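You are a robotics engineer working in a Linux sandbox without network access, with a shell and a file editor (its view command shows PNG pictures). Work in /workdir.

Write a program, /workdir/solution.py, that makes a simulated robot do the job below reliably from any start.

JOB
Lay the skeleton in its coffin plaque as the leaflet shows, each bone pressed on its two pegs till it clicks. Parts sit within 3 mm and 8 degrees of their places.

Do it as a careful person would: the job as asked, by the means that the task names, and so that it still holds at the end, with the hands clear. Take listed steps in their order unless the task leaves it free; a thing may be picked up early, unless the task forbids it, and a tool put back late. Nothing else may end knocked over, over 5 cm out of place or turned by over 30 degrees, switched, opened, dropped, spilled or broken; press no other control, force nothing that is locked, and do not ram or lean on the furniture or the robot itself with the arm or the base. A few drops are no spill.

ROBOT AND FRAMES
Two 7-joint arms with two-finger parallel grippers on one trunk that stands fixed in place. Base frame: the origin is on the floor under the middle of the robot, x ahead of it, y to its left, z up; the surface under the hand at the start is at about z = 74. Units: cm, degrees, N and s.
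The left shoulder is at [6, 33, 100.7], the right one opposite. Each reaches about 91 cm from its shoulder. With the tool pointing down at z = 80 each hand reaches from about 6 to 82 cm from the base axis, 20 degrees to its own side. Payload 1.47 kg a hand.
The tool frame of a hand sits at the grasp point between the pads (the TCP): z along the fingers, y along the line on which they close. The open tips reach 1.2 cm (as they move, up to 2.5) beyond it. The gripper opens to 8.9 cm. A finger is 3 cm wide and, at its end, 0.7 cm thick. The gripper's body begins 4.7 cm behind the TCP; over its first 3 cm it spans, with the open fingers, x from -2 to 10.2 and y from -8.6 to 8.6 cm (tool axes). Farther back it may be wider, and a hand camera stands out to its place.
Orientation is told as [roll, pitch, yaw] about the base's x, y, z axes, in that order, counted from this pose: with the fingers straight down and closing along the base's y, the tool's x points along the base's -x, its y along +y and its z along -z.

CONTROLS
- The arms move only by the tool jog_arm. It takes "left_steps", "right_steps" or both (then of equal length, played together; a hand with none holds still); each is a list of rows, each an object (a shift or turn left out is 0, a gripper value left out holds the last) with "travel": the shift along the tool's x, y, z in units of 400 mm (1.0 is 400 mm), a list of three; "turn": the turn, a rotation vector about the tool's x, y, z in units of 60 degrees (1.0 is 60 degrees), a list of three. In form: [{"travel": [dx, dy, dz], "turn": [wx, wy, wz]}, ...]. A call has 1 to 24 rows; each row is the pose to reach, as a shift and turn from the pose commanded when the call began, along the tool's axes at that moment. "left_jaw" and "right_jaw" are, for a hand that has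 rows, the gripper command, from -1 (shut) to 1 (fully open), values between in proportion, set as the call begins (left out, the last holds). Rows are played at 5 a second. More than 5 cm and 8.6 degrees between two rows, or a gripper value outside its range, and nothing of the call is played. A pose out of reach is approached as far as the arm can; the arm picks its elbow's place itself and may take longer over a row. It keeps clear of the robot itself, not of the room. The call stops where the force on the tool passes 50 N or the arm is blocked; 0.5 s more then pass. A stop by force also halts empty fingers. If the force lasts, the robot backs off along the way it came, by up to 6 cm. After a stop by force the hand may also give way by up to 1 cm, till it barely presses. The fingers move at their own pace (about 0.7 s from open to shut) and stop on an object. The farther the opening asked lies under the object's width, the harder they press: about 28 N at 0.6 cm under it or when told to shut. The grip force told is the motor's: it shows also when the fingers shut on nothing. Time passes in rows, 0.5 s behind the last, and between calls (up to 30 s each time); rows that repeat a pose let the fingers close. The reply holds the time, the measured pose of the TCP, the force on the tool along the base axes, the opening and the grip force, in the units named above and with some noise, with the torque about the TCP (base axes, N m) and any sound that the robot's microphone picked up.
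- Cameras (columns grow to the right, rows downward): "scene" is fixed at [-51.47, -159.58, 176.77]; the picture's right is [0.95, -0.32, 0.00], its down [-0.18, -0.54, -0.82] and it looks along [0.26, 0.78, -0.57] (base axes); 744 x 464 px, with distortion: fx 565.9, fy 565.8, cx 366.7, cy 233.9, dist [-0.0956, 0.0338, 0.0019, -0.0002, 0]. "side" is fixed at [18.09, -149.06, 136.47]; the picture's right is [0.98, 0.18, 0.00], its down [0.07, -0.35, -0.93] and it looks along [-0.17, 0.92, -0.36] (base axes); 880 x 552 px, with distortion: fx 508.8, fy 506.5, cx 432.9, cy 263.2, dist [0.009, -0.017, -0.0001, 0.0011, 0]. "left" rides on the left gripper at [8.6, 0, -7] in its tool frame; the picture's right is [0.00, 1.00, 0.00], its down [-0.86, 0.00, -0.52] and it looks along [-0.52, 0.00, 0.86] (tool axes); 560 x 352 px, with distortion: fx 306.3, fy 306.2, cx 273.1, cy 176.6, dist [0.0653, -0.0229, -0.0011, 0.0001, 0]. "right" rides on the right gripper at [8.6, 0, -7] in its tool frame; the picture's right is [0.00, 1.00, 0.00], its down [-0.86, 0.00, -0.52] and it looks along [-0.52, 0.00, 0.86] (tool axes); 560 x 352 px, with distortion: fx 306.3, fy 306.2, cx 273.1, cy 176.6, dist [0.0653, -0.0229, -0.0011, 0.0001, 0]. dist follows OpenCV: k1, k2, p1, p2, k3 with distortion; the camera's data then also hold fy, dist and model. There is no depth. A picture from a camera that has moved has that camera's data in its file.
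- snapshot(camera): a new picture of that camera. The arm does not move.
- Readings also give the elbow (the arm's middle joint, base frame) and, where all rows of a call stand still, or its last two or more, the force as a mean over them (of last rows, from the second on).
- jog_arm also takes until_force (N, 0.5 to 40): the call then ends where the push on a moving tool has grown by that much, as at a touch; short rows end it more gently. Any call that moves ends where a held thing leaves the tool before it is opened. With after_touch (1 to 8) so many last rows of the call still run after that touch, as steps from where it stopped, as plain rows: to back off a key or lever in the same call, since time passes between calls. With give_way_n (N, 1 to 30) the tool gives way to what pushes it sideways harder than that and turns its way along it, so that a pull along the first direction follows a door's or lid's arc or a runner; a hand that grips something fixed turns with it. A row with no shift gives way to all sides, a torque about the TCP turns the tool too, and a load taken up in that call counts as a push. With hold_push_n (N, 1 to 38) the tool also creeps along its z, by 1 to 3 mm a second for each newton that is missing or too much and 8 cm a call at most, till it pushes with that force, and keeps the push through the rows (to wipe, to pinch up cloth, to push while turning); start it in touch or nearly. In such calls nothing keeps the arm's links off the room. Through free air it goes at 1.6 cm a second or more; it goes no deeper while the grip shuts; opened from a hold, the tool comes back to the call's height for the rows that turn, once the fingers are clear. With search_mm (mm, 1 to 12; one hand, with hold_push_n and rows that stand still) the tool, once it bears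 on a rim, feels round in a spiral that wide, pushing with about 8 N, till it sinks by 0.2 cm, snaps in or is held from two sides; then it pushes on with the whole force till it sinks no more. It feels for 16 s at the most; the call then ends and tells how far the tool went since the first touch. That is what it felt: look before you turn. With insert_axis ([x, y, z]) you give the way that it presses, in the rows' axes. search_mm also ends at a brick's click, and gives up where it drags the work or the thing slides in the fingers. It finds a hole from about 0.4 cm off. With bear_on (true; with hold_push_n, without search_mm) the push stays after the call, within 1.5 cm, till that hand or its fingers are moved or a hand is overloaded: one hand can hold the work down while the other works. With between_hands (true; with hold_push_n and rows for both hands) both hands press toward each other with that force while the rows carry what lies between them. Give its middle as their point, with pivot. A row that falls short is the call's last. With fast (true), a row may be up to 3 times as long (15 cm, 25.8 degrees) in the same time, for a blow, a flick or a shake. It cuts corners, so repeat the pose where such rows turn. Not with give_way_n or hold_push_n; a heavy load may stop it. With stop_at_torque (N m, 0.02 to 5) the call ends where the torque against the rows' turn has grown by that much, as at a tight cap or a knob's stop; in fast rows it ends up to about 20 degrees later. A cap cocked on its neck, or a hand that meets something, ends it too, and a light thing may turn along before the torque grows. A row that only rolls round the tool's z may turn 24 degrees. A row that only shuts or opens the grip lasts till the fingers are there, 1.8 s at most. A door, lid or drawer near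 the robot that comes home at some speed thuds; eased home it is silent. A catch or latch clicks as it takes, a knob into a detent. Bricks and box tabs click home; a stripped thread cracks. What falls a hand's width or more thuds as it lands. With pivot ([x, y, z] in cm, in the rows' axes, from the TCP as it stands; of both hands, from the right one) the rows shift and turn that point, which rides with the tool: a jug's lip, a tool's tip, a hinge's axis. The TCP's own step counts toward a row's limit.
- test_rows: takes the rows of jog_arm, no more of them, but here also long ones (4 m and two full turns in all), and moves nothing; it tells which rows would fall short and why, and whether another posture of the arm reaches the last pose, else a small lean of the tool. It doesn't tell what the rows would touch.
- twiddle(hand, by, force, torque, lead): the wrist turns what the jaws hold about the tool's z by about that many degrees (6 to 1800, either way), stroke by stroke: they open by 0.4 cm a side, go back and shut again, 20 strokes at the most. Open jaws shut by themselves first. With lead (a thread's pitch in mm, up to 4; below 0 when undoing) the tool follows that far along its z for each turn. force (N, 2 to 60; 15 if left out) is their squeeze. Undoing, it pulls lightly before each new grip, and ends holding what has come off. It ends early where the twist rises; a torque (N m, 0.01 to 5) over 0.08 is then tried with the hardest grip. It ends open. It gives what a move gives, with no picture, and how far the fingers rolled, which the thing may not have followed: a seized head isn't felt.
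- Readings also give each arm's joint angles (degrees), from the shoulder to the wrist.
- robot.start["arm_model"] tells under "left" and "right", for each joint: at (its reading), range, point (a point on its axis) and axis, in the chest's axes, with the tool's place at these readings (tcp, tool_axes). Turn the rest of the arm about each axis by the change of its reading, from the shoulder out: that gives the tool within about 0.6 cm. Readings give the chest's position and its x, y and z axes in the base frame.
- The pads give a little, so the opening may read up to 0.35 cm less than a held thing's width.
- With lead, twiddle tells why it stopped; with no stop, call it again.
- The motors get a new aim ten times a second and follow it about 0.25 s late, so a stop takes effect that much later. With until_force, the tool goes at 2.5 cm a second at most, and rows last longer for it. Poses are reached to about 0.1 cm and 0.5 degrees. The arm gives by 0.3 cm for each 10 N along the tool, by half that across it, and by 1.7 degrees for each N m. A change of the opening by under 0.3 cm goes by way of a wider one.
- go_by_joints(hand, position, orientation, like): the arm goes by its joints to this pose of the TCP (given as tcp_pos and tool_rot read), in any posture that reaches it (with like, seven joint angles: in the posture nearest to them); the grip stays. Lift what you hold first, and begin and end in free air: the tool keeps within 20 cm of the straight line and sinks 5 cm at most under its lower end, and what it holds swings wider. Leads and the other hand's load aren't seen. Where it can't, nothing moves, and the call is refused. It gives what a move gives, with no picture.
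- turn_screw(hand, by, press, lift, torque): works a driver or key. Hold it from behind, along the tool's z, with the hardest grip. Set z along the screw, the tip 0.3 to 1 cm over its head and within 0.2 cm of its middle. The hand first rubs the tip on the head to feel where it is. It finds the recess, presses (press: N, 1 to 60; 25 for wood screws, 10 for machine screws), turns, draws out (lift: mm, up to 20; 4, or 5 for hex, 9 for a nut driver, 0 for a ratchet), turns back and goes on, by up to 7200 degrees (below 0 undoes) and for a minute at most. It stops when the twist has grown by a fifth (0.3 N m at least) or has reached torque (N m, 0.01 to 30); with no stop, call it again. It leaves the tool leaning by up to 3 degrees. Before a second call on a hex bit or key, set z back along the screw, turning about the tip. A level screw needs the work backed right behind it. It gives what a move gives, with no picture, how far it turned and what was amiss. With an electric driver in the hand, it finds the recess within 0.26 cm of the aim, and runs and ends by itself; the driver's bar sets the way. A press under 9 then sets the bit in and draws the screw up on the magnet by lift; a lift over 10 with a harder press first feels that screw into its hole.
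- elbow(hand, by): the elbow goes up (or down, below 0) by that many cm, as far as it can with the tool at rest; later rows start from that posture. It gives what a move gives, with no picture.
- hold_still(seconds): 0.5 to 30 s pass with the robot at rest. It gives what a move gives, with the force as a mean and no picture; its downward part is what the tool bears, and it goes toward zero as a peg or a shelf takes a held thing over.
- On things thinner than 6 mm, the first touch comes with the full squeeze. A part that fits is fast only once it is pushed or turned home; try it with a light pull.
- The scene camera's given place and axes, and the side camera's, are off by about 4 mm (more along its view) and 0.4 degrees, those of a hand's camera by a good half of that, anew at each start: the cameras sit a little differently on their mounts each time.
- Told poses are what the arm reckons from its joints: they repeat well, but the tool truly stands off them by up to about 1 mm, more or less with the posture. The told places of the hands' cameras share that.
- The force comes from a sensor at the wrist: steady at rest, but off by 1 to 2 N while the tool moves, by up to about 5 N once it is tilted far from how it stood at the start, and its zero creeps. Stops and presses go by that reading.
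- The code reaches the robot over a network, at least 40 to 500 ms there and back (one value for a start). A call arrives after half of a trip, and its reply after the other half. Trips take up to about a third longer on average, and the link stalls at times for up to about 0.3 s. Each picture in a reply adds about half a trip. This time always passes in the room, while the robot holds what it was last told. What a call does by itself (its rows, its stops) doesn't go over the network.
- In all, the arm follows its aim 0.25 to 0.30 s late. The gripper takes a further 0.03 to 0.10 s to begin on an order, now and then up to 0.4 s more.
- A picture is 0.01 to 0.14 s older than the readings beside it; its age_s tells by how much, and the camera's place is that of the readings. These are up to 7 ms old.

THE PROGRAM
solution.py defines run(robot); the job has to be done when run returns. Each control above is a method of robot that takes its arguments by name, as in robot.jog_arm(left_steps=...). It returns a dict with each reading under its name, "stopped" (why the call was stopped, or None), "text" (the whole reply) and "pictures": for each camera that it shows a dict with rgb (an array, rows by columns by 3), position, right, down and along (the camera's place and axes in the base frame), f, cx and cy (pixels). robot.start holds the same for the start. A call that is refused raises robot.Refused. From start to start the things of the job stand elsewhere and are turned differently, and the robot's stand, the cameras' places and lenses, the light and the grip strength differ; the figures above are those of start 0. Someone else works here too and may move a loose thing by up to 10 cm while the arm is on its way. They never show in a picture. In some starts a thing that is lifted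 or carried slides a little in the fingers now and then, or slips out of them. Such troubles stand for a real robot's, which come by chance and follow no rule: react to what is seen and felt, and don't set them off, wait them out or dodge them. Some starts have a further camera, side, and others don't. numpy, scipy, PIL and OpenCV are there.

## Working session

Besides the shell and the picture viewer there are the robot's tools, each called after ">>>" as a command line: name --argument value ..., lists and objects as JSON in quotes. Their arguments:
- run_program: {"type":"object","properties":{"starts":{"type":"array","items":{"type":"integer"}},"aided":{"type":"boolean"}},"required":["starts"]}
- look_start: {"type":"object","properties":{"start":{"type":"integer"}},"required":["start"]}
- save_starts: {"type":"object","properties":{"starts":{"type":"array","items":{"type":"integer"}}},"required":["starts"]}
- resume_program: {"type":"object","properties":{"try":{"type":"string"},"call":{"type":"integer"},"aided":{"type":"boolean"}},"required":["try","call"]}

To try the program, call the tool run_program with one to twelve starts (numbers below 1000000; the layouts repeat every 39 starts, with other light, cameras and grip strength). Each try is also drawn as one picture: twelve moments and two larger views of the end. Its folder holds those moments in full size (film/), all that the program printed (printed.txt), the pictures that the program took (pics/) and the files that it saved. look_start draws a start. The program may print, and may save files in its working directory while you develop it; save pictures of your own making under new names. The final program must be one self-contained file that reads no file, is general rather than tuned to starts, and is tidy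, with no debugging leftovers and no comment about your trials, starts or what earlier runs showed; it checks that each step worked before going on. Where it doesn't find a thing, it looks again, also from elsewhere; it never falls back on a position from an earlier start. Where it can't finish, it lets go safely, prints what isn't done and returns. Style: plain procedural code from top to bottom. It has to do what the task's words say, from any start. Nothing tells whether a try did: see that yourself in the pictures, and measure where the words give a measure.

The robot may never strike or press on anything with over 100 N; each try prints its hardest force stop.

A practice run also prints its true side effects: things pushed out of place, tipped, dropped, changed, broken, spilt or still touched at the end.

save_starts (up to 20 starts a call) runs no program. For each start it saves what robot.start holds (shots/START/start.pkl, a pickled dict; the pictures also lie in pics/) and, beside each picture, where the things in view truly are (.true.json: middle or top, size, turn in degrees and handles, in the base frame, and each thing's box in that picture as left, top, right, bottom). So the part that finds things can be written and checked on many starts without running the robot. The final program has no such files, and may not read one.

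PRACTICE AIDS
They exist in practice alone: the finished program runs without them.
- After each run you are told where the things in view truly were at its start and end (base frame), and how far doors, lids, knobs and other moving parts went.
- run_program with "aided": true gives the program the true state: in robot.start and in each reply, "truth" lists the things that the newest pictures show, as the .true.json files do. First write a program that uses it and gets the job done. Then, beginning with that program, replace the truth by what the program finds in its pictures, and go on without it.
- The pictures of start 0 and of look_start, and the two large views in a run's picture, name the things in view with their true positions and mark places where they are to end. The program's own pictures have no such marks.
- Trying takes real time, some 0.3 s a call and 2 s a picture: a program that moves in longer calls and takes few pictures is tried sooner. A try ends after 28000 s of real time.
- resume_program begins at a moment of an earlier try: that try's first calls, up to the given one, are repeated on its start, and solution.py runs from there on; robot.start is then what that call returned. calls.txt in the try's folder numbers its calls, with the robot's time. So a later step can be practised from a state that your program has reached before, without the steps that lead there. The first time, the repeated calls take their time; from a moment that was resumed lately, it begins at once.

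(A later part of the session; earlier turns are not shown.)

View /workdir/v/a.png

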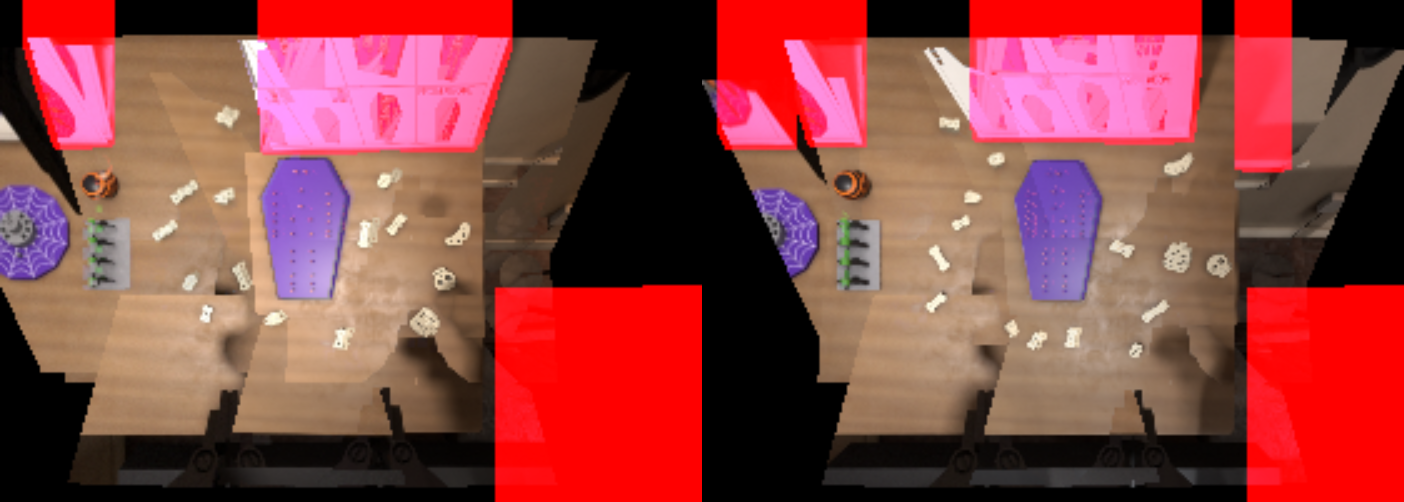

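>>> run_program --starts '[20,21,22,23,24,25,26,27,29,8,33,10]' --aided true

```text
start 20: the program ran to its end; ended at 748 s after 390 calls; force stops 0; side effects: none; picture: runs/013_start20/film.png
truly, at the start (base frame, cm): coffin plaque middle [58.4, 12.3, 75.0], turned -89.0 degrees; flat skeleton ribcage middle [31.1, -4.5, 74.5], turned 147.0 degrees; flat skeleton skull middle [58.3, -1.2, 74.5], turned -155.0 degrees; flat skeleton pelvis middle [70.6, -11.7, 74.5], turned 103.0 degrees; thigh bone middle [50.9, 37.2, 74.5], turned 95.0 degrees; thigh bone middle [43.9, -14.5, 74.5], turned 32.0 degrees; shin bone middle [55.6, 26.3, 74.5], turned -101.0 degrees; shin bone middle [65.8, -3.2, 74.5], turned -38.0 degrees; flat skeleton foot middle [42.4, 34.3, 74.5], turned -124.0 degrees; flat skeleton foot middle [39.4, 3.1, 74.5], turned 133.0 degrees; upper arm bone middle [61.9, 33.5, 74.5], turned 145.0 degrees; upper arm bone middle [48.4, 24.8, 74.5], turned -49.0 degrees; forearm bone middle [35.5, 30.6, 74.5], turned -14.0 degrees; forearm bone middle [56.2, -14.0, 74.5], turned 42.0 degrees; flat skeleton hand middle [69.5, 36.3, 74.5], turned -38.0 degrees; flat skeleton hand middle [44.1, -7.0, 74.5], turned -60.0 degrees
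truly, at the end (base frame, cm): coffin plaque middle [48.6, 12.7, 75.0], turned -88.0 degrees; flat skeleton ribcage middle [54.1, 12.9, 75.8], turned -88.0 degrees; flat skeleton skull middle [59.2, 13.1, 75.8], turned -88.0 degrees; flat skeleton pelvis middle [49.9, 12.7, 75.8], turned -88.0 degrees; thigh bone middle [45.7, 14.4, 75.8], turned 92.0 degrees; thigh bone middle [45.9, 10.6, 75.8], turned -88.0 degrees; shin bone middle [40.8, 14.2, 75.8], turned -87.0 degrees; shin bone middle [41.0, 10.4, 75.8], turned -88.0 degrees; flat skeleton foot middle [37.0, 14.1, 75.8], turned -87.0 degrees; flat skeleton foot middle [37.2, 10.3, 75.8], turned -88.0 degrees; upper arm bone middle [54.5, 7.6, 75.8], turned 92.0 degrees; upper arm bone middle [54.1, 18.2, 75.8], turned -88.0 degrees; forearm bone middle [50.4, 18.0, 75.8], turned -88.0 degrees; forearm bone middle [50.8, 7.4, 75.8], turned 92.0 degrees; flat skeleton hand middle [47.1, 17.9, 75.8], turned -88.0 degrees; flat skeleton hand middle [47.5, 7.3, 75.8], turned -87.0 degrees
All fifteen bones have clicked on their pegs.

start 21: the program ran to its end; ended at 909 s after 472 calls; force stops 0; side effects: none; picture: runs/013_start21/film.png
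truly, at the start (base frame, cm): coffin plaque middle [55.7, 14.9, 75.0], turned -90.0 degrees; flat skeleton ribcage middle [59.1, -4.3, 74.5], turned -84.0 degrees; flat skeleton skull middle [56.2, -13.9, 74.5], turned -129.0 degrees; flat skeleton pelvis middle [67.7, -10.1, 74.5], turned -166.0 degrees; thigh bone middle [37.1, 20.3, 74.5], turned -57.0 degrees; thigh bone middle [47.7, -4.8, 74.5], turned -76.0 degrees; shin bone middle [61.8, 29.2, 74.5], turned -174.0 degrees; shin bone middle [41.8, -2.9, 74.5], turned -158.0 degrees; flat skeleton foot middle [64.1, 42.9, 74.5], turned 102.0 degrees; flat skeleton foot middle [65.8, -19.7, 74.5], turned 175.0 degrees; upper arm bone middle [51.0, 28.8, 74.5], turned -108.0 degrees; upper arm bone middle [70.2, -3.0, 74.5], turned -21.0 degrees; forearm bone middle [51.6, 36.8, 74.5], turned 102.0 degrees; forearm bone middle [38.5, -9.1, 74.5], turned -116.0 degrees; flat skeleton hand middle [54.3, 42.1, 74.5], turned -15.0 degrees; flat skeleton hand middle [49.1, 0.8, 74.5], turned -119.0 degrees
truly, at the end (base frame, cm): coffin plaque middle [55.7, 14.9, 75.0], turned -90.0 degrees; flat skeleton ribcage middle [61.2, 14.9, 75.8], turned -91.0 degrees; flat skeleton skull middle [66.3, 14.9, 75.8], turned -90.0 degrees; flat skeleton pelvis middle [57.0, 14.9, 75.8], turned -90.0 degrees; thigh bone middle [52.9, 16.8, 75.8], turned -90.0 degrees; thigh bone middle [52.9, 13.0, 75.8], turned -91.0 degrees; shin bone middle [48.0, 16.8, 75.8], turned -90.0 degrees; shin bone middle [48.0, 13.0, 75.8], turned -90.0 degrees; flat skeleton foot middle [44.2, 16.8, 75.8], turned -90.0 degrees; flat skeleton foot middle [44.2, 13.0, 75.8], turned -91.0 degrees; upper arm bone middle [61.4, 20.2, 75.8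], turned -90.0 degrees; upper arm bone middle [61.3, 9.6, 75.8], turned -90.0 degrees; forearm bone middle [50.7, 19.3, 76.1], turned 155.0 degrees; forearm bone middle [57.6, 9.6, 75.8], turned -90.0 degrees; flat skeleton hand middle [54.4, 20.2, 75.8], turned -90.0 degrees; flat skeleton hand middle [54.3, 9.6, 75.8], turned -90.0 degrees
Not laid: forearm

start 22: the program ran to its end; ended at 602 s after 333 calls; force stops 0; side effects: none; picture: runs/013_start22/film.png
truly, at the start (base frame, cm): coffin plaque middle [64.0, 14.0, 75.0], turned -90.0 degrees; flat skeleton ribcage middle [73.7, -3.9, 74.5], turned 67.0 degrees; flat skeleton skull middle [42.7, 12.7, 74.5], turned 146.0 degrees; flat skeleton pelvis middle [74.6, -15.9, 74.5], turned -68.0 degrees; thigh bone middle [66.6, 43.7, 74.5], turned 107.0 degrees; thigh bone middle [56.1, 0.4, 74.5], turned -15.0 degrees; shin bone middle [77.4, 32.1, 74.5], turned 126.0 degrees; shin bone middle [66.2, 30.6, 74.5], turned 96.0 degrees; flat skeleton foot middle [40.0, 36.7, 74.5], turned -156.0 degrees; flat skeleton foot middle [45.8, 3.2, 74.5], turned 32.0 degrees; upper arm bone middle [58.8, 27.1, 74.5], turned 28.0 degrees; upper arm bone middle [65.7, -10.2, 74.5], turned -109.0 degrees; forearm bone middle [60.1, 40.3, 74.5], turned -170.0 degrees; forearm bone middle [54.0, -16.4, 74.5], turned 14.0 degrees; flat skeleton hand middle [64.7, 36.3, 74.5], turned -177.0 degrees; flat skeleton hand middle [44.5, -3.4, 74.5], turned 167.0 degrees
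truly, at the end (base frame, cm): coffin plaque middle [63.9, 13.4, 75.0], turned -89.0 degrees; flat skeleton ribcage middle [69.4, 13.5, 75.8], turned -90.0 degrees; flat skeleton skull middle [74.5, 13.5, 75.8], turned -89.0 degrees; flat skeleton pelvis middle [65.2, 13.4, 75.8], turned -89.0 degrees; thigh bone middle [61.0, 15.3, 75.8], turned 90.0 degrees; thigh bone middle [61.1, 11.5, 75.8], turned -89.0 degrees; shin bone middle [56.2, 11.4, 75.8], turned 91.0 degrees; shin bone middle [56.1, 15.2, 75.8], turned 91.0 degrees; flat skeleton foot middle [52.4, 15.2, 75.8], turned -90.0 degrees; flat skeleton foot middle [52.4, 11.4, 75.8], turned -89.0 degrees; upper arm bone middle [69.5, 18.8, 75.8], turned 91.0 degrees; upper arm bone middle [69.6, 8.2, 75.8], turned -90.0 degrees; forearm bone middle [65.8, 18.7, 75.8], turned 92.0 degrees; forearm bone middle [65.9, 8.1, 75.8], turned 91.0 degrees; flat skeleton hand middle [62.5, 18.7, 75.8], turned -89.0 degrees; flat skeleton hand middle [62.6, 8.1, 75.8], turned -90.0 degrees
All fifteen bones have clicked on their pegs.

start 23: the program ran to its end; ended at 550 s after 314 calls; force stops 0; side effects: none; picture: runs/013_start23/film.png
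truly, at the start (base frame, cm): coffin plaque middle [50.6, 0.0, 75.0], turned -88.0 degrees; flat skeleton ribcage middle [62.3, -21.6, 74.5], turned -92.0 degrees; flat skeleton skull middle [75.0, -21.8, 74.5], turned -82.0 degrees; flat skeleton pelvis middle [53.3, -17.3, 74.5], turned -108.0 degrees; thigh bone middle [69.9, 11.2, 74.5], turned 47.0 degrees; thigh bone middle [43.8, -15.5, 74.5], turned 34.0 degrees; shin bone middle [73.1, 4.9, 74.5], turned 36.0 degrees; shin bone middle [53.2, -32.3, 74.5], turned 17.0 degrees; flat skeleton foot middle [55.8, 22.6, 74.5], turned -64.0 degrees; flat skeleton foot middle [43.7, 16.5, 74.5], turned 34.0 degrees; upper arm bone middle [73.8, 24.9, 74.5], turned 7.0 degrees; upper arm bone middle [77.6, -6.8, 74.5], turned 138.0 degrees; forearm bone middle [56.9, 18.0, 74.5], turned -89.0 degrees; forearm bone middle [67.6, -15.8, 74.5], turned -80.0 degrees; flat skeleton hand middle [68.8, -7.6, 74.5], turned 4.0 degrees; flat skeleton hand middle [68.3, -24.2, 74.5], turned -93.0 degrees
truly, at the end (base frame, cm): coffin plaque middle [56.1, 2.6, 75.0], turned -88.0 degrees; flat skeleton ribcage middle [61.6, 2.8, 75.8], turned -88.0 degrees; flat skeleton skull middle [66.7, 3.0, 75.8], turned -88.0 degrees; flat skeleton pelvis middle [57.4, 2.6, 75.8], turned -87.0 degrees; thigh bone middle [53.2, 4.4, 75.8], turned 92.0 degrees; thigh bone middle [53.4, 0.6, 75.8], turned -88.0 degrees; shin bone middle [48.3, 4.2, 75.8], turned 92.0 degrees; shin bone middle [48.5, 0.4, 75.8], turned 93.0 degrees; flat skeleton foot middle [44.5, 4.0, 75.8], turned -87.0 degrees; flat skeleton foot middle [44.7, 0.2, 75.8], turned -88.0 degrees; upper arm bone middle [61.5, 8.1, 75.8], turned 92.0 degrees;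 upper arm bone middle [62.0, -2.5, 75.8], turned 92.0 degrees; forearm bone middle [57.8, 8.0, 75.8], turned -87.0 degrees; forearm bone middle [58.3, -2.6, 75.8], turned -88.0 degrees; flat skeleton hand middle [55.0, -2.8, 75.8], turned -87.0 degrees; flat skeleton hand middle [54.5, 7.8, 75.8], turned -87.0 degrees
All fifteen bones have clicked on their pegs.

start 24: the program ran to its end; ended at 651 s after 369 calls; force stops 0; side effects: none; picture: runs/013_start24/film.png
truly, at the start (base frame, cm): coffin plaque middle [64.7, 9.6, 75.0], turned -91.0 degrees; flat skeleton ribcage middle [71.7, -19.6, 74.5], turned 130.0 degrees; flat skeleton skull middle [59.9, -20.3, 74.5], turned 37.0 degrees; flat skeleton pelvis middle [71.3, -6.0, 74.5], turned -169.0 degrees; thigh bone middle [47.8, 31.4, 74.5], turned -16.0 degrees; thigh bone middle [78.2, -4.2, 74.5], turned -42.0 degrees; shin bone middle [63.6, 28.1, 74.5], turned -55.0 degrees; shin bone middle [48.4, -2.5, 74.5], turned -76.0 degrees; flat skeleton foot middle [55.2, 24.1, 74.5], turned -7.0 degrees; flat skeleton foot middle [45.6, 4.6, 74.5], turned 168.0 degrees; upper arm bone middle [76.8, 24.5, 74.5], turned -20.0 degrees; upper arm bone middle [52.3, -17.5, 74.5], turned -28.0 degrees; forearm bone middle [44.8, 19.3, 74.5], turned -26.0 degrees; forearm bone middle [80.2, -15.7, 74.5], turned -114.0 degrees; flat skeleton hand middle [71.6, 31.1, 74.5], turned -75.0 degrees; flat skeleton hand middle [85.5, -15.8, 74.5], turned -58.0 degrees
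truly, at the end (base frame, cm): coffin plaque middle [64.6, 9.6, 75.0], turned -91.0 degrees; flat skeleton ribcage middle [70.1, 9.5, 75.8], turned -91.0 degrees; flat skeleton skull middle [75.2, 9.4, 75.8], turned -91.0 degrees; flat skeleton pelvis middle [65.9, 9.6, 75.8], turned -91.0 degrees; thigh bone middle [61.9, 11.5, 75.8], turned -91.0 degrees; thigh bone middle [61.8, 7.7, 75.8], turned -91.0 degrees; shin bone middle [57.0, 11.6, 75.8], turned -91.0 degrees; shin bone middle [56.9, 7.8, 75.8], turned -91.0 degrees; flat skeleton foot middle [53.2, 11.6, 75.8], turned -91.0 degrees; flat skeleton foot middle [53.1, 7.8, 75.8], turned -91.0 degrees; upper arm bone middle [70.4, 14.8, 75.8], turned -91.0 degrees; upper arm bone middle [70.3, 4.2, 75.8], turned 89.0 degrees; forearm bone middle [66.7, 14.9, 75.8], turned 89.0 degrees; forearm bone middle [66.6, 4.3, 75.8], turned -91.0 degrees; flat skeleton hand middle [63.4, 14.9, 75.8], turned -90.0 degrees; flat skeleton hand middle [63.3, 4.3, 75.8], turned -91.0 degrees
All fifteen bones have clicked on their pegs.

start 25: the program ran to its end; ended at 782 s after 357 calls; force stops 0; side effects: none; picture: runs/013_start25/film.png
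truly, at the start (base frame, cm): coffin plaque middle [70.1, 4.0, 75.0], turned -88.0 degrees; flat skeleton ribcage middle [79.5, -13.8, 74.5], turned -100.0 degrees; flat skeleton skull middle [60.3, -24.0, 74.5], turned 163.0 degrees; flat skeleton pelvis middle [82.5, -27.2, 74.5], turned -23.0 degrees; thigh bone middle [74.9, 30.4, 74.5], turned 75.0 degrees; thigh bone middle [70.7, -12.0, 74.5], turned -113.0 degrees; shin bone middle [75.2, 17.4, 74.5], turned 75.0 degrees; shin bone middle [83.7, -19.6, 74.5], turned 83.0 degrees; flat skeleton foot middle [55.4, 18.1, 74.5], turned 162.0 degrees; flat skeleton foot middle [60.5, -17.3, 74.5], turned -50.0 degrees; upper arm bone middle [62.1, 29.9, 74.5], turned -13.0 degrees; upper arm bone middle [72.1, -26.6, 74.5], turned 113.0 degrees; forearm bone middle [69.6, 25.2, 74.5], turned 24.0 degrees; forearm bone middle [50.4, -14.3, 74.5], turned -147.0 degrees; flat skeleton hand middle [49.8, 14.4, 74.5], turned 156.0 degrees; flat skeleton hand middle [51.5, -27.2, 74.5], turned -93.0 degrees
truly, at the end (base frame, cm): coffin plaque middle [70.1, 4.0, 75.0], turned -88.0 degrees; flat skeleton ribcage middle [75.6, 4.2, 75.8], turned -88.0 degrees; flat skeleton skull middle [80.7, 4.3, 75.8], turned -88.0 degrees; flat skeleton pelvis middle [71.4, 4.0, 75.8], turned -88.0 degrees; thigh bone middle [67.2, 5.8, 75.8], turned 92.0 degrees; thigh bone middle [67.3, 2.0, 75.8], turned -88.0 degrees; shin bone middle [62.3, 5.6, 75.8], turned 92.0 degrees; shin bone middle [62.4, 1.8, 75.8], turned 92.0 degrees; flat skeleton foot middle [58.5, 5.5, 75.8], turned -88.0 degrees; flat skeleton foot middle [58.7, 1.7, 75.8], turned -88.0 degrees; upper arm bone middle [75.6, 9.5, 75.8], turned -88.0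 degrees; upper arm bone middle [75.9, -1.1, 75.8], turned 92.0 degrees; forearm bone middle [71.9, 9.3, 75.8], turned 92.0 degrees; forearm bone middle [72.2, -1.2, 75.8], turned -88.0 degrees; flat skeleton hand middle [68.6, 9.2, 75.8], turned -88.0 degrees; flat skeleton hand middle [68.9, -1.4, 75.8], turned -88.0 degrees
All fifteen bones have clicked on their pegs.

start 26: the program ran to its end; ended at 688 s after 349 calls; force stops 0; side effects: none; picture: runs/013_start26/film.png
truly, at the start (base frame, cm): coffin plaque middle [64.0, 9.0, 75.0], turned -90.0 degrees; flat skeleton ribcage middle [61.4, -7.4, 74.5], turned -11.0 degrees; flat skeleton skull middle [82.5, -17.8, 74.5], turned -113.0 degrees; flat skeleton pelvis middle [58.6, -15.8, 74.5], turned -150.0 degrees; thigh bone middle [43.7, 7.3, 74.5], turned -166.0 degrees; thigh bone middle [46.4, -1.9, 74.5], turned -158.0 degrees; shin bone middle [53.1, 22.2, 74.5], turned 64.0 degrees; shin bone middle [37.4, -14.1, 74.5], turned 104.0 degrees; flat skeleton foot middle [56.8, 34.0, 74.5], turned -52.0 degrees; flat skeleton foot middle [67.5, -3.0, 74.5], turned -124.0 degrees; upper arm bone middle [79.0, 35.9, 74.5], turned -78.0 degrees; upper arm bone middle [75.8, -13.7, 74.5], turned 142.0 degrees; forearm bone middle [72.9, 23.1, 74.5], turned 126.0 degrees; forearm bone middle [72.7, -5.7, 74.5], turned -127.0 degrees; flat skeleton hand middle [44.1, 16.8, 74.5], turned -13.0 degrees; flat skeleton hand middle [75.9, -19.3, 74.5], turned -61.0 degrees
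truly, at the end (base frame, cm): coffin plaque middle [64.0, 8.7, 75.0], turned -89.0 degrees; flat skeleton ribcage middle [69.5, 8.8, 75.8], turned -89.0 degrees; flat skeleton skull middle [74.6, 8.8, 75.8], turned -89.0 degrees; flat skeleton pelvis middle [65.3, 8.7, 75.8], turned -90.0 degrees; thigh bone middle [61.2, 10.6, 75.8], turned -89.0 degrees; thigh bone middle [61.2, 6.8, 75.8], turned -90.0 degrees; shin bone middle [56.3, 10.6, 75.8], turned 90.0 degrees; shin bone middle [56.3, 6.8, 75.8], turned 91.0 degrees; flat skeleton foot middle [52.5, 10.5, 75.8], turned -90.0 degrees; flat skeleton foot middle [52.6, 6.7, 75.8], turned -89.0 degrees; upper arm bone middle [69.7, 14.1, 75.8], turned -90.0 degrees; upper arm bone middle [69.8, 3.5, 75.8], turned 90.0 degrees; forearm bone middle [66.0, 14.1, 75.8], turned 91.0 degrees; forearm bone middle [66.1, 3.5, 75.8], turned -90.0 degrees; flat skeleton hand middle [62.7, 14.0, 75.8], turned -90.0 degrees; flat skeleton hand middle [62.8, 3.4, 75.8], turned -90.0 degrees
All fifteen bones have clicked on their pegs.

start 27: the program ran to its end; ended at 733 s after 364 calls; force stops 0; side effects: none; picture: runs/013_start27/film.png
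truly, at the start (base frame, cm): coffin plaque middle [57.5, 1.3, 75.0], turned -99.0 degrees; flat skeleton ribcage middle [60.2, -17.1, 74.5], turned 97.0 degrees; flat skeleton skull middle [38.0, -15.0, 74.5], turned 156.0 degrees; flat skeleton pelvis middle [79.5, -23.8, 74.5], turned 70.0 degrees; thigh bone middle [71.7, 25.3, 74.5], turned 62.0 degrees; thigh bone middle [45.5, -24.9, 74.5], turned -78.0 degrees; shin bone middle [57.0, 18.8, 74.5], turned -159.0 degrees; shin bone middle [51.4, -15.6, 74.5], turned 131.0 degrees; flat skeleton foot middle [60.6, 26.9, 74.5], turned -145.0 degrees; flat skeleton foot middle [69.2, -25.9, 74.5], turned -133.0 degrees; upper arm bone middle [47.0, 15.6, 74.5], turned 8.0 degrees; upper arm bone middle [72.0, -19.6, 74.5], turned 89.0 degrees; forearm bone middle [54.8, 29.4, 74.5], turned 68.0 degrees; forearm bone middle [53.4, -25.2, 74.5], turned -145.0 degrees; flat skeleton hand middle [72.1, 19.7, 74.5], turned 121.0 degrees; flat skeleton hand middle [34.0, -6.3, 74.5], turned 37.0 degrees
truly, at the end (base frame, cm): coffin plaque middle [57.3, 0.8, 75.0], turned -98.0 degrees; flat skeleton ribcage middle [62.7, 0.0, 75.8], turned -98.0 degrees; flat skeleton skull middle [67.8, -0.7, 75.8], turned -99.0 degrees; flat skeleton pelvis middle [58.6, 0.6, 75.8], turned -98.0 degrees; thigh bone middle [54.8, 3.1, 75.8], turned 81.0 degrees; thigh bone middle [54.2, -0.6, 75.8], turned -98.0 degrees; shin bone middle [49.9, 3.9, 75.8], turned -99.0 degrees; shin bone middle [49.4, 0.1, 75.8], turned -98.0 degrees; flat skeleton foot middle [46.2, 4.4, 75.8], turned -98.0 degrees; flat skeleton foot middle [45.6, 0.7, 75.8], turned -98.0 degrees; upper arm bone middle [63.7, 5.2, 75.8], turned -99.0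 degrees; upper arm bone middle [62.1, -5.2, 75.8], turned 81.0 degrees; forearm bone middle [60.0, 5.8, 75.8], turned 81.0 degrees; forearm bone middle [58.5, -4.7, 75.8], turned -98.0 degrees; flat skeleton hand middle [56.8, 6.3, 75.8], turned -98.0 degrees; flat skeleton hand middle [55.2, -4.2, 75.8], turned -99.0 degrees
All fifteen bones have clicked on their pegs.

start 29: the program ran to its end; ended at 544 s after 308 calls; force stops 0; side effects: none; picture: runs/013_start29/film.png
truly, at the start (base frame, cm): coffin plaque middle [59.0, 9.0, 75.0], turned -90.0 degrees; flat skeleton ribcage middle [58.6, -18.9, 74.5], turned 150.0 degrees; flat skeleton skull middle [40.7, -15.9, 74.5], turned -169.0 degrees; flat skeleton pelvis middle [66.4, -16.4, 74.5], turned -73.0 degrees; thigh bone middle [64.8, 30.2, 74.5], turned -165.0 degrees; thigh bone middle [68.6, -9.9, 74.5], turned -62.0 degrees; shin bone middle [60.6, 37.8, 74.5], turned 85.0 degrees; shin bone middle [50.4, -9.1, 74.5], turned -52.0 degrees; flat skeleton foot middle [51.4, 27.2, 74.5], turned -120.0 degrees; flat skeleton foot middle [45.8, -3.8, 74.5], turned -166.0 degrees; upper arm bone middle [64.1, 22.4, 74.5], turned -100.0 degrees; upper arm bone middle [58.5, -11.5, 74.5], turned 21.0 degrees; forearm bone middle [38.0, 12.9, 74.5], turned -128.0 degrees; forearm bone middle [38.1, -3.2, 74.5], turned 16.0 degrees; flat skeleton hand middle [58.1, -3.5, 74.5], turned 136.0 degrees; flat skeleton hand middle [49.5, -18.2, 74.5], turned 23.0 degrees
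truly, at the end (base frame, cm): coffin plaque middle [59.1, 9.1, 75.0], turned -90.0 degrees; flat skeleton ribcage middle [64.6, 9.0, 75.8], turned -90.0 degrees; flat skeleton skull middle [69.7, 9.0, 75.8], turned -90.0 degrees; flat skeleton pelvis middle [60.4, 9.1, 75.8], turned -90.0 degrees; thigh bone middle [56.3, 11.0, 75.8], turned -90.0 degrees; thigh bone middle [56.3, 7.2, 75.8], turned -91.0 degrees; shin bone middle [51.4, 11.0, 75.8], turned 90.0 degrees; shin bone middle [51.4, 7.2, 75.8], turned 90.0 degrees; flat skeleton foot middle [47.6, 11.1, 75.8], turned -90.0 degrees; flat skeleton foot middle [47.6, 7.3, 75.8], turned -90.0 degrees; upper arm bone middle [64.8, 14.3, 75.8], turned -91.0 degrees; upper arm bone middle [64.8, 3.7, 75.8], turned 90.0 degrees; forearm bone middle [61.1, 14.4, 75.8], turned -90.0 degrees; forearm bone middle [61.1, 3.8, 75.8], turned 89.0 degrees; flat skeleton hand middle [57.8, 3.8, 75.8], turned -90.0 degrees; flat skeleton hand middle [57.8, 14.4, 75.8], turned -90.0 degrees
All fifteen bones have clicked on their pegs.

start 8: the program ran to its end; ended at 599 s after 347 calls; force stops 0; side effects: none; picture: runs/013_start8/film.png
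truly, at the start (base frame, cm): coffin plaque middle [65.4, 5.4, 75.0], turned -89.0 degrees; flat skeleton ribcage middle [75.6, -21.0, 74.5], turned 142.0 degrees; flat skeleton skull middle [60.3, -27.5, 74.5], turned -8.0 degrees; flat skeleton pelvis middle [71.3, -8.6, 74.5], turned -149.0 degrees; thigh bone middle [46.0, 4.4, 74.5], turned 108.0 degrees; thigh bone middle [55.8, -16.3, 74.5], turned 114.0 degrees; shin bone middle [59.4, 17.6, 74.5], turned -92.0 degrees; shin bone middle [62.6, -16.8, 74.5], turned 1.0 degrees; flat skeleton foot middle [67.0, 31.5, 74.5], turned -98.0 degrees; flat skeleton foot middle [74.5, -14.2, 74.5], turned 1.0 degrees; upper arm bone middle [53.3, 28.2, 74.5], turned 94.0 degrees; upper arm bone middle [36.2, -13.4, 74.5], turned -131.0 degrees; forearm bone middle [71.2, 18.3, 74.5], turned -149.0 degrees; forearm bone middle [49.7, -9.7, 74.5], turned -24.0 degrees; flat skeleton hand middle [63.3, -10.0, 74.5], turned 49.0 degrees; flat skeleton hand middle [56.7, -8.3, 74.5], turned -118.0 degrees
truly, at the end (base frame, cm): coffin plaque middle [65.5, 5.4, 75.0], turned -89.0 degrees; flat skeleton ribcage middle [71.0, 5.4, 75.8], turned -89.0 degrees; flat skeleton skull middle [76.1, 5.5, 75.8], turned -89.0 degrees; flat skeleton pelvis middle [66.8, 5.4, 75.8], turned -89.0 degrees; thigh bone middle [62.7, 3.5, 75.8], turned 90.0 degrees; thigh bone middle [62.7, 7.3, 75.8], turned 90.0 degrees; shin bone middle [57.8, 7.2, 75.8], turned -89.0 degrees; shin bone middle [57.8, 3.4, 75.8], turned -90.0 degrees; flat skeleton foot middle [54.0, 7.2, 75.8], turned -89.0 degrees; flat skeleton foot middle [54.0, 3.4, 75.8], turned -90.0 degrees; upper arm bone middle [71.1, 10.7, 75.8], turned 90.0 degrees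; upper arm bone middle [71.2, 0.1, 75.8], turned -90.0 degrees; forearm bone middle [67.4, 10.7, 75.8], turned -89.0 degrees; forearm bone middle [67.5, 0.1, 75.8], turned 90.0 degrees; flat skeleton hand middle [64.1, 10.7, 75.8], turned -89.0 degrees; flat skeleton hand middle [64.2, 0.1, 75.8], turned -89.0 degrees
All fifteen bones have clicked on their pegs.

start 33: the program ran to its end; ended at 928 s after 419 calls; force stops 0; side effects: bone foot on the floor; picture: runs/013_start33/film.png
truly, at the start (base frame, cm): coffin plaque middle [56.2, 13.5, 75.0], turned 176.0 degrees; flat skeleton ribcage middle [34.8, -15.0, 74.5], turned 165.0 degrees; flat skeleton skull middle [38.0, 6.2, 74.5], turned 81.0 degrees; flat skeleton pelvis middle [69.5, -11.1, 74.5], turned -9.0 degrees; thigh bone middle [66.2, 32.6, 74.5], turned -140.0 degrees; thigh bone middle [78.4, -16.1, 74.5], turned 29.0 degrees; shin bone middle [48.9, 32.0, 74.5], turned -20.0 degrees; shin bone middle [34.1, 14.4, 74.5], turned -161.0 degrees; flat skeleton foot middle [59.9, 31.0, 74.5], turned 68.0 degrees; flat skeleton foot middle [61.7, -17.7, 74.5], turned -8.0 degrees; upper arm bone middle [34.9, 23.7, 74.5], turned -72.0 degrees; upper arm bone middle [69.6, -3.1, 74.5], turned -27.0 degrees; forearm bone middle [41.8, 12.8, 74.5], turned -131.0 degrees; forearm bone middle [37.1, -6.0, 74.5], turned 120.0 degrees; flat skeleton hand middle [69.2, 40.9, 74.5], turned -132.0 degrees; flat skeleton hand middle [57.3, -9.4, 74.5], turned -33.0 degrees
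truly, at the end (base frame, cm): coffin plaque middle [51.9, 10.0, 75.0], turned 175.0 degrees; flat skeleton ribcage middle [51.4, 4.5, 75.8], turned 174.0 degrees; flat skeleton skull middle [51.0, -0.5, 75.8], turned 175.0 degrees; flat skeleton pelvis middle [51.8, 8.7, 75.8], turned 175.0 degrees; thigh bone middle [54.1, 12.6, 75.8], turned 175.0 degrees; thigh bone middle [50.3, 13.0, 75.8], turned -5.0 degrees; shin bone middle [54.5, 17.5, 75.8], turned 175.0 degrees; shin bone middle [50.8, 17.9, 75.8], turned 175.0 degrees; flat skeleton foot middle [54.9, 21.3, 75.8], turned 175.0 degrees; flat skeleton foot middle [38.5, -30.2, 0.5], turned -53.0 degrees; upper arm bone middle [46.1, 4.8, 75.8], turned -5.0 degrees; upper arm bone middle [56.7, 3.9, 75.8], turned -5.0 degrees; forearm bone middle [46.5, 8.5, 75.8], turned 176.0 degrees; forearm bone middle [57.0, 7.5, 75.8], turned 176.0 degrees; flat skeleton hand middle [46.8, 11.8, 75.8], turned 175.0 degrees; flat skeleton hand middle [57.3, 10.8, 75.8], turned 175.0 degrees
Not laid: foot

start 10: the program ran to its end; ended at 659 s after 380 calls; force stops 0; side effects: none; picture: runs/013_start10/film.png
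truly, at the start (base frame, cm): coffin plaque middle [70.0, 5.4, 75.0], turned -93.0 degrees; flat skeleton ribcage middle [68.0, -21.9, 74.5], turned -87.0 degrees; flat skeleton skull middle [47.1, -16.2, 74.5], turned -94.0 degrees; flat skeleton pelvis middle [75.4, -22.5, 74.5], turned 51.0 degrees; thigh bone middle [48.6, 4.1, 74.5], turned -179.0 degrees; thigh bone middle [77.2, -14.6, 74.5], turned -43.0 degrees; shin bone middle [79.6, 32.3, 74.5], turned 137.0 degrees; shin bone middle [66.0, -8.9, 74.5], turned 176.0 degrees; flat skeleton foot middle [53.2, 27.8, 74.5], turned 52.0 degrees; flat skeleton foot middle [57.8, -14.9, 74.5], turned -99.0 degrees; upper arm bone middle [61.5, 25.9, 74.5], turned -135.0 degrees; upper arm bone middle [56.8, -9.0, 74.5], turned -151.0 degrees; forearm bone middle [51.4, 21.0, 74.5], turned 127.0 degrees; forearm bone middle [85.9, -20.0, 74.5], turned -133.0 degrees; flat skeleton hand middle [73.1, 20.8, 74.5], turned -174.0 degrees; flat skeleton hand middle [59.4, -22.8, 74.5], turned -64.0 degrees
truly, at the end (base frame, cm): coffin plaque middle [70.0, 5.3, 75.0], turned -93.0 degrees; flat skeleton ribcage middle [75.5, 5.0, 75.8], turned -93.0 degrees; flat skeleton skull middle [80.6, 4.7, 75.8], turned -93.0 degrees; flat skeleton pelvis middle [71.3, 5.2, 75.8], turned -93.0 degrees; thigh bone middle [67.1, 3.6, 75.8], turned 86.0 degrees; thigh bone middle [67.3, 7.4, 75.8], turned -93.0 degrees; shin bone middle [62.4, 7.6, 75.8], turned 87.0 degrees; shin bone middle [62.2, 3.8, 75.8], turned 87.0 degrees; flat skeleton foot middle [58.7, 7.9, 75.8], turned -93.0 degrees; flat skeleton foot middle [58.4, 4.1, 75.8], turned -93.0 degrees; upper arm bone middle [76.0, 10.3, 75.8], turned -94.0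 degrees; upper arm bone middle [75.4, -0.3, 75.8], turned -93.0 degrees; forearm bone middle [71.7, -0.1, 75.8], turned 86.0 degrees; forearm bone middle [72.3, 10.5, 75.8], turned 87.0 degrees; flat skeleton hand middle [69.0, 10.7, 75.8], turned -93.0 degrees; flat skeleton hand middle [68.4, 0.1, 75.8], turned -94.0 degrees
All fifteen bones have clicked on their pegs.
```

```bash
cd /workdir; for s in 21 33; do echo == $s; grep -v "pegs \|touch\|probe\|pressed" runs/013_start$s/log.txt | cut -c1-210 | grep -n -B6 -A14 "LOST\|SLID" | head -70; done; echo; grep -c "LOST" runs/013_*/log.txt | tr '\n' ' '; echo;  grep -c "SLID" runs/013_*/log.txt | tr '\n' ' '
```

```text
== 21
49-#235 close look upper arm 0.89 [70.19, -3.09] 159.51 was [70.17, -3.01] print 0.99
50-#240 gripped upper arm like 0.79 moved [-0.01, 0.02] -0.16 w 1.85 true [[0.02,0.11,0.01,1,0]]
51-#243 hover upper arm like 0.91 moved [0.0, -0.01] 0.17 w 1.85 true [[0.04,0.00,-0.03,0,0]]
52-#249 PLAN forearm hand=left turn=180 lean=10 slot=[forearm,[-5.30,2.00]] cost=4.77 flip=-180 [51.51, 36.8] t 460.00
53-#253 close look forearm 0.93 [51.49, 36.72] 102.32 was [51.51, 36.8] print 0.92
54-#258 gripped forearm like 0.93 moved [-0.03, 0.02] 0.16 w 1.85 true [[0.13,0.08,0.08,-1,0]]
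55:#260 LOST None
56-#261 NOTE jog_arm [stopped in row 1 (left hand): the held thing left the tool; the commanded pose is now the measured one]
57-#261 travel short left 0 [48.43, 21.4, 91.95, -15.29, 25.0] True [53.02, 20.07, 81.93, -0.04, 10.5] stopped in row 1 (left hand): the held thing left the tool; the commanded pose is now the measured one [-26.60
58-#263 PLAN forearm hand=left turn=180 lean=10 slot=[forearm,[5.30,2.00]] cost=2.66 flip=-180 [38.46, -9.18] t 482.10
59-#265 close look forearm 0.93 [38.47, -9.15] 64.65 was [38.46, -9.18] print 0.94
60-#270 gripped forearm like 0.86 moved [-0.02, 0.02] -1.38 w 1.89 true [[0.06,-0.01,0.08,1,1]]
61-#273 hover forearm like 0.89 moved [-0.0, -0.0] 0.59 w 1.89 true [[0.07,-0.00,-0.00,0,0]]
62-#306 travel short right 0 [62.95, 1.02, 92.95, 21.0, 53.0] True [62.94, 1.0, 92.87, 21.18, 52.7] None [-122.30,-25.80,156.90,120.80,22.00,-16.40,-3.90]
63-#356 PLAN hand hand=left turn=0 lean=10 slot=[hand,[5.30,-1.35]] cost=1.01 flip=0 [49.04, 0.73] t 737.80
64-#358 close look hand 0.95 [49.02, 0.74] -119.46 was [49.04, 0.73] print 0.96
65-#363 gripped hand like 0.83 moved [0.01, -0.01] -0.25 w 2.20 true [[0.10,-0.02,0.08,1,1]]
66-#366 hover hand like 0.81 moved [-0.01, 0.01] 0.42 w 2.20 true [[0.10,0.07,-0.00,0,1]]
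67-#373 PLAN hand hand=left turn=0 lean=10 slot=[hand,[-5.30,-1.35]] cost=2.18 flip=0 [54.24, 42.01] t 780.30
68-#375 close look hand 0.95 [54.21, 41.98] -14.43 was [54.24, 42.01] print 0.92
69-#380 gripped hand like 0.91 moved [0.02, 0.0] -0.67 w 2.20 true [[0.07,0.13,0.08,1,0]]
== 33
43-#209 hover foot like 0.97 moved [0.0, 0.01] -0.17 w 1.99 true [[0.01,0.05,0.02,0,1]]
44-#216 PLAN foot hand=right turn=180 lean=10 slot=[foot,[1.90,-11.50]] cost=9.55 flip=0 [61.76, -17.71] t 444.70
45-#220 close look foot 0.79 [61.78, -17.74] -7.57 was [61.76, -17.71] print 0.93
46-#225 gripped foot like 0.88 moved [0.01, 0.02] -0.19 w 1.99 true [[-0.03,0.02,0.02,0,0]]
47-#227 NOTE jog_arm [heard: thud, thud,stopped in row 3 (right hand): the held thing left the tool; the commanded pose is now the measured one]
48-#227 travel short right 0 [50.81, 18.47, 81.78, 84.79, 9.81] True [61.32, -17.9, 81.71, -93.12, 9.7] stopped in row 3 (right hand): the held thing left the tool; the commanded pose is now the measured one [-17.
49:#227 LOST stopped in row 3 (right hand): the held thing left the tool; the commanded pose is now the measured one
50-#264 travel short right 0 [62.95, -3.83, 92.94, 21.0, 53.0] True [62.97, -3.78, 92.94, 21.06, 52.9] None [-139.80,-20.60,172.40,126.30,23.40,-20.30,-12.50]
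51-#304 PLAN upper arm hand=right turn=180 lean=10 slot=[upper arm,[-5.30,5.70]] cost=1.46 flip=0 [69.58, -3.2] t 704.20
52-#305 travel short right 0 [67.53, -7.16, 81.96, 62.62, 10.0] True [67.59, -7.26, 81.96, 62.28, 9.7] None [-141.30,-45.20,155.60,81.80,30.10,51.70,-58.30]
53-#309 close look upper arm 0.88 [69.63, -3.13] 152.54 was [69.58, -3.2] print 0.94
54-#314 gripped upper arm like 0.81 moved [0.02, 0.03] 0.10 w 1.83 true [[0.01,0.04,0.02,0,0]]
55-#317 hover upper arm like 0.79 moved [-0.0, 0.02] 0.16 w 1.83 true [[-0.02,0.07,0.03,0,0]]
56-#325 PLAN upper arm hand=right turn=180 lean=10 slot=[upper arm,[5.30,5.70]] cost=2.24 flip=0 [34.74, 23.69] t 765.70
57-#327 close look upper arm 0.90 [34.85, 23.7] 108.00 was [34.74, 23.69] print 0.97
58-#332 gripped upper arm like 0.76 moved [0.01, -0.02] 0.08 w 1.83 true [[0.00,-0.03,0.02,0,0]]
59-#335 hover upper arm like 0.86 moved [0.0, 0.03] 0.21 w 1.83 true [[-0.02,0.08,-0.02,0,0]]
60-#346 PLAN forearm hand=right turn=0 lean=10 slot=[forearm,[5.30,2.00]] cost=0.67 flip=180 [41.7, 12.85] t 798.20
61-#348 close look forearm 0.92 [41.81, 12.77] 49.13 was [41.7, 12.85] print 0.90
62-#353 gripped forearm like 0.87 moved [-0.01, -0.01] -0.07 w 1.87 true [[0.03,-0.02,0.02,1,0]]
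63-#356 hover forearm like 0.83 moved [0.0, -0.0] -0.37 w 1.87 true [[-0.06,0.04,-0.08,1,0]]

runs/013_start10/log.txt:0 runs/013_start20/log.txt:0 runs/013_start21/log.txt:1 runs/013_start22/log.txt:0 runs/013_start23/log.txt:0 runs/013_start24/log.txt:0 runs/013_start25/log.txt:0 runs/013_start26/log.txt:0 runs/013_start27/log.txt:0 runs/013_start29/log.txt:0 runs/013_start33/log.txt:1 runs/013_start8/log.txt:0 
runs/013_start10/log.txt:1 runs/013_start20/log.txt:0 runs/013_start21/log.txt:0 runs/013_start22/log.txt:0 runs/013_start23/log.txt:0 runs/013_start24/log.txt:1 runs/013_start25/log.txt:0 runs/013_start26/log.txt:1 runs/013_start27/log.txt:0 runs/013_start29/log.txt:0 runs/013_start33/log.txt:0 runs/013_start8/log.txt:0 
```

```bash
cd /workdir; sed -n '/^220 /,/^231 /p' runs/013_start33/trace.txt | cut -c1-220; grep -n "^22[1-9] " runs/013_start33/trace.txt | cut -c1-220; echo; grep  "^2\(5[4-9]\|6[0-2]\) " runs/013_start21/trace.txt | cut -c1-220; ls runs/013_start33/film; sed -n 222,229p runs/013_start33/calls.txt | cut -c1-200
```

```text
178:221 jog_arm t=457.1 r [61.61, -18.89, 78.32] [0.2, 10.2, 82.4] w=3.16 F=[-0.5, 0.0, -0.3] q=[-17, 46, 43, 95, -44, 62, 141]  
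179:222 jog_arm t=460.6 r [61.62, -18.89, 76.69] [0.2, 10.2, 82.3] w=3.16 F=[-0.8, 0.1, 0.5] q=[-17, 48, 43, 95, -46, 61, 143] stopped in row 14 (right hand): the force on the tool changed by as much as was asked; the co
180:223 jog_arm t=461.6 r [61.6, -19.01, 77.04] [-0.2, 9.8, 82.8] w=3.16 F=[-0.6, -0.4, 0.3] q=[-17, 47, 43, 96, -46, 61, 142]  
181:224 jog_arm t=462.9 r [61.58, -19.0, 77.03] [-0.2, 9.8, 82.8] w=1.99 F=[-0.5, 0.0, 0.0] q=[-17, 47, 43, 96, -46, 61, 142]  
182:226 jog_arm t=464.4 r [61.61, -18.95, 81.7] [0.0, 9.9, 82.3] w=1.72 F=[-0.6, -0.1, -0.4] q=[-18, 42, 45, 95, -42, 65, 140]  
183:227 jog_arm t=465.6 r [61.32, -17.9, 81.71] [0.1, 9.7, 86.9] w=0.0 F=[-0.6, 0.6, 0.4] q=[-18, 42, 46, 95, -43, 64, 137] stopped in row 3 (right hand): the held thing left the tool; the commanded pose is now the measu
184:228 jog_arm t=469.7 r [56.87, -19.18, 92.0] [0.3, 25.1, -164.8] w=0.0 F=[-0.7, -0.5, 0.0] q=[-71, 27, 88, 130, -53, 33, 38]  

254 jog_arm t=471.3 l [51.21, 36.71, 78.2] [-0.1, 10.0, -167.6] w=3.08 F=[-0.3, 0.4, 0.4] q=[-39, 15, 32, 140, -26, 19, 28]  
255 jog_arm t=474.4 l [51.29, 36.6, 76.72] [-0.1, 9.9, -167.6] w=3.08 F=[-0.2, 0.4, 1.0] q=[-39, 18, 31, 139, -32, 18, 33] stopped in row 13 (left hand): the force on the tool changed by as much as was asked; the command
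256 jog_arm t=475.3 l [51.14, 36.7, 76.96] [0.5, 10.3, -167.4] w=3.08 F=[-0.2, 0.6, 0.3] q=[-40, 17, 32, 140, -31, 17, 32]  
257 jog_arm t=476.5 l [51.16, 36.71, 76.96] [0.0, 10.4, -167.5] w=1.85 F=[-0.3, 0.4, 0.4] q=[-39, 17, 31, 140, -32, 17, 32]  
259 jog_arm t=477.8 l [51.23, 36.71, 81.86] [-0.1, 9.9, -168.1] w=1.85 F=[-0.3, 0.5, 0.1] q=[-46, 8, 41, 140, -16, 24, 20]  
260 jog_arm t=479.6 l [52.98, 20.16, 81.8] [0.2, 10.3, -179.9] w=0.0 F=[-0.2, 0.1, 0.3] q=[-27, 16, 42, 132, -27, 28, 36]  
261 jog_arm t=480.4 l [53.02, 20.07, 81.93] [0.2, 10.5, -180.0] w=0.0 F=[-0.4, -0.4, 1.2] q=[-27, 16, 42, 132, -27, 28, 36] stopped in row 1 (left hand): the held thing left the tool; the commanded pose is now the measur
262 jog_arm t=482.1 l [48.4, 21.54, 91.83] [0.2, 25.0, 165.1] w=0.0 F=[-0.5, 0.1, 0.4] q=[-18, -18, 36, 150, 26, 21, -19]  
00_0s.png
01_25s.png
02_68s.png
03_113s.png
04_157s.png
05_224s.png
06_280s.png
07_388s.png
08_483s.png
09_607s.png
10_862s.png
11_928s.png
222 460.6 s jog_arm
223 461.6 s jog_arm
224 462.9 s jog_arm
225 463.1 s snapshot
226 464.4 s jog_arm
227 465.6 s jog_arm
228 469.7 s jog_arm
229 469.9 s snapshot
```

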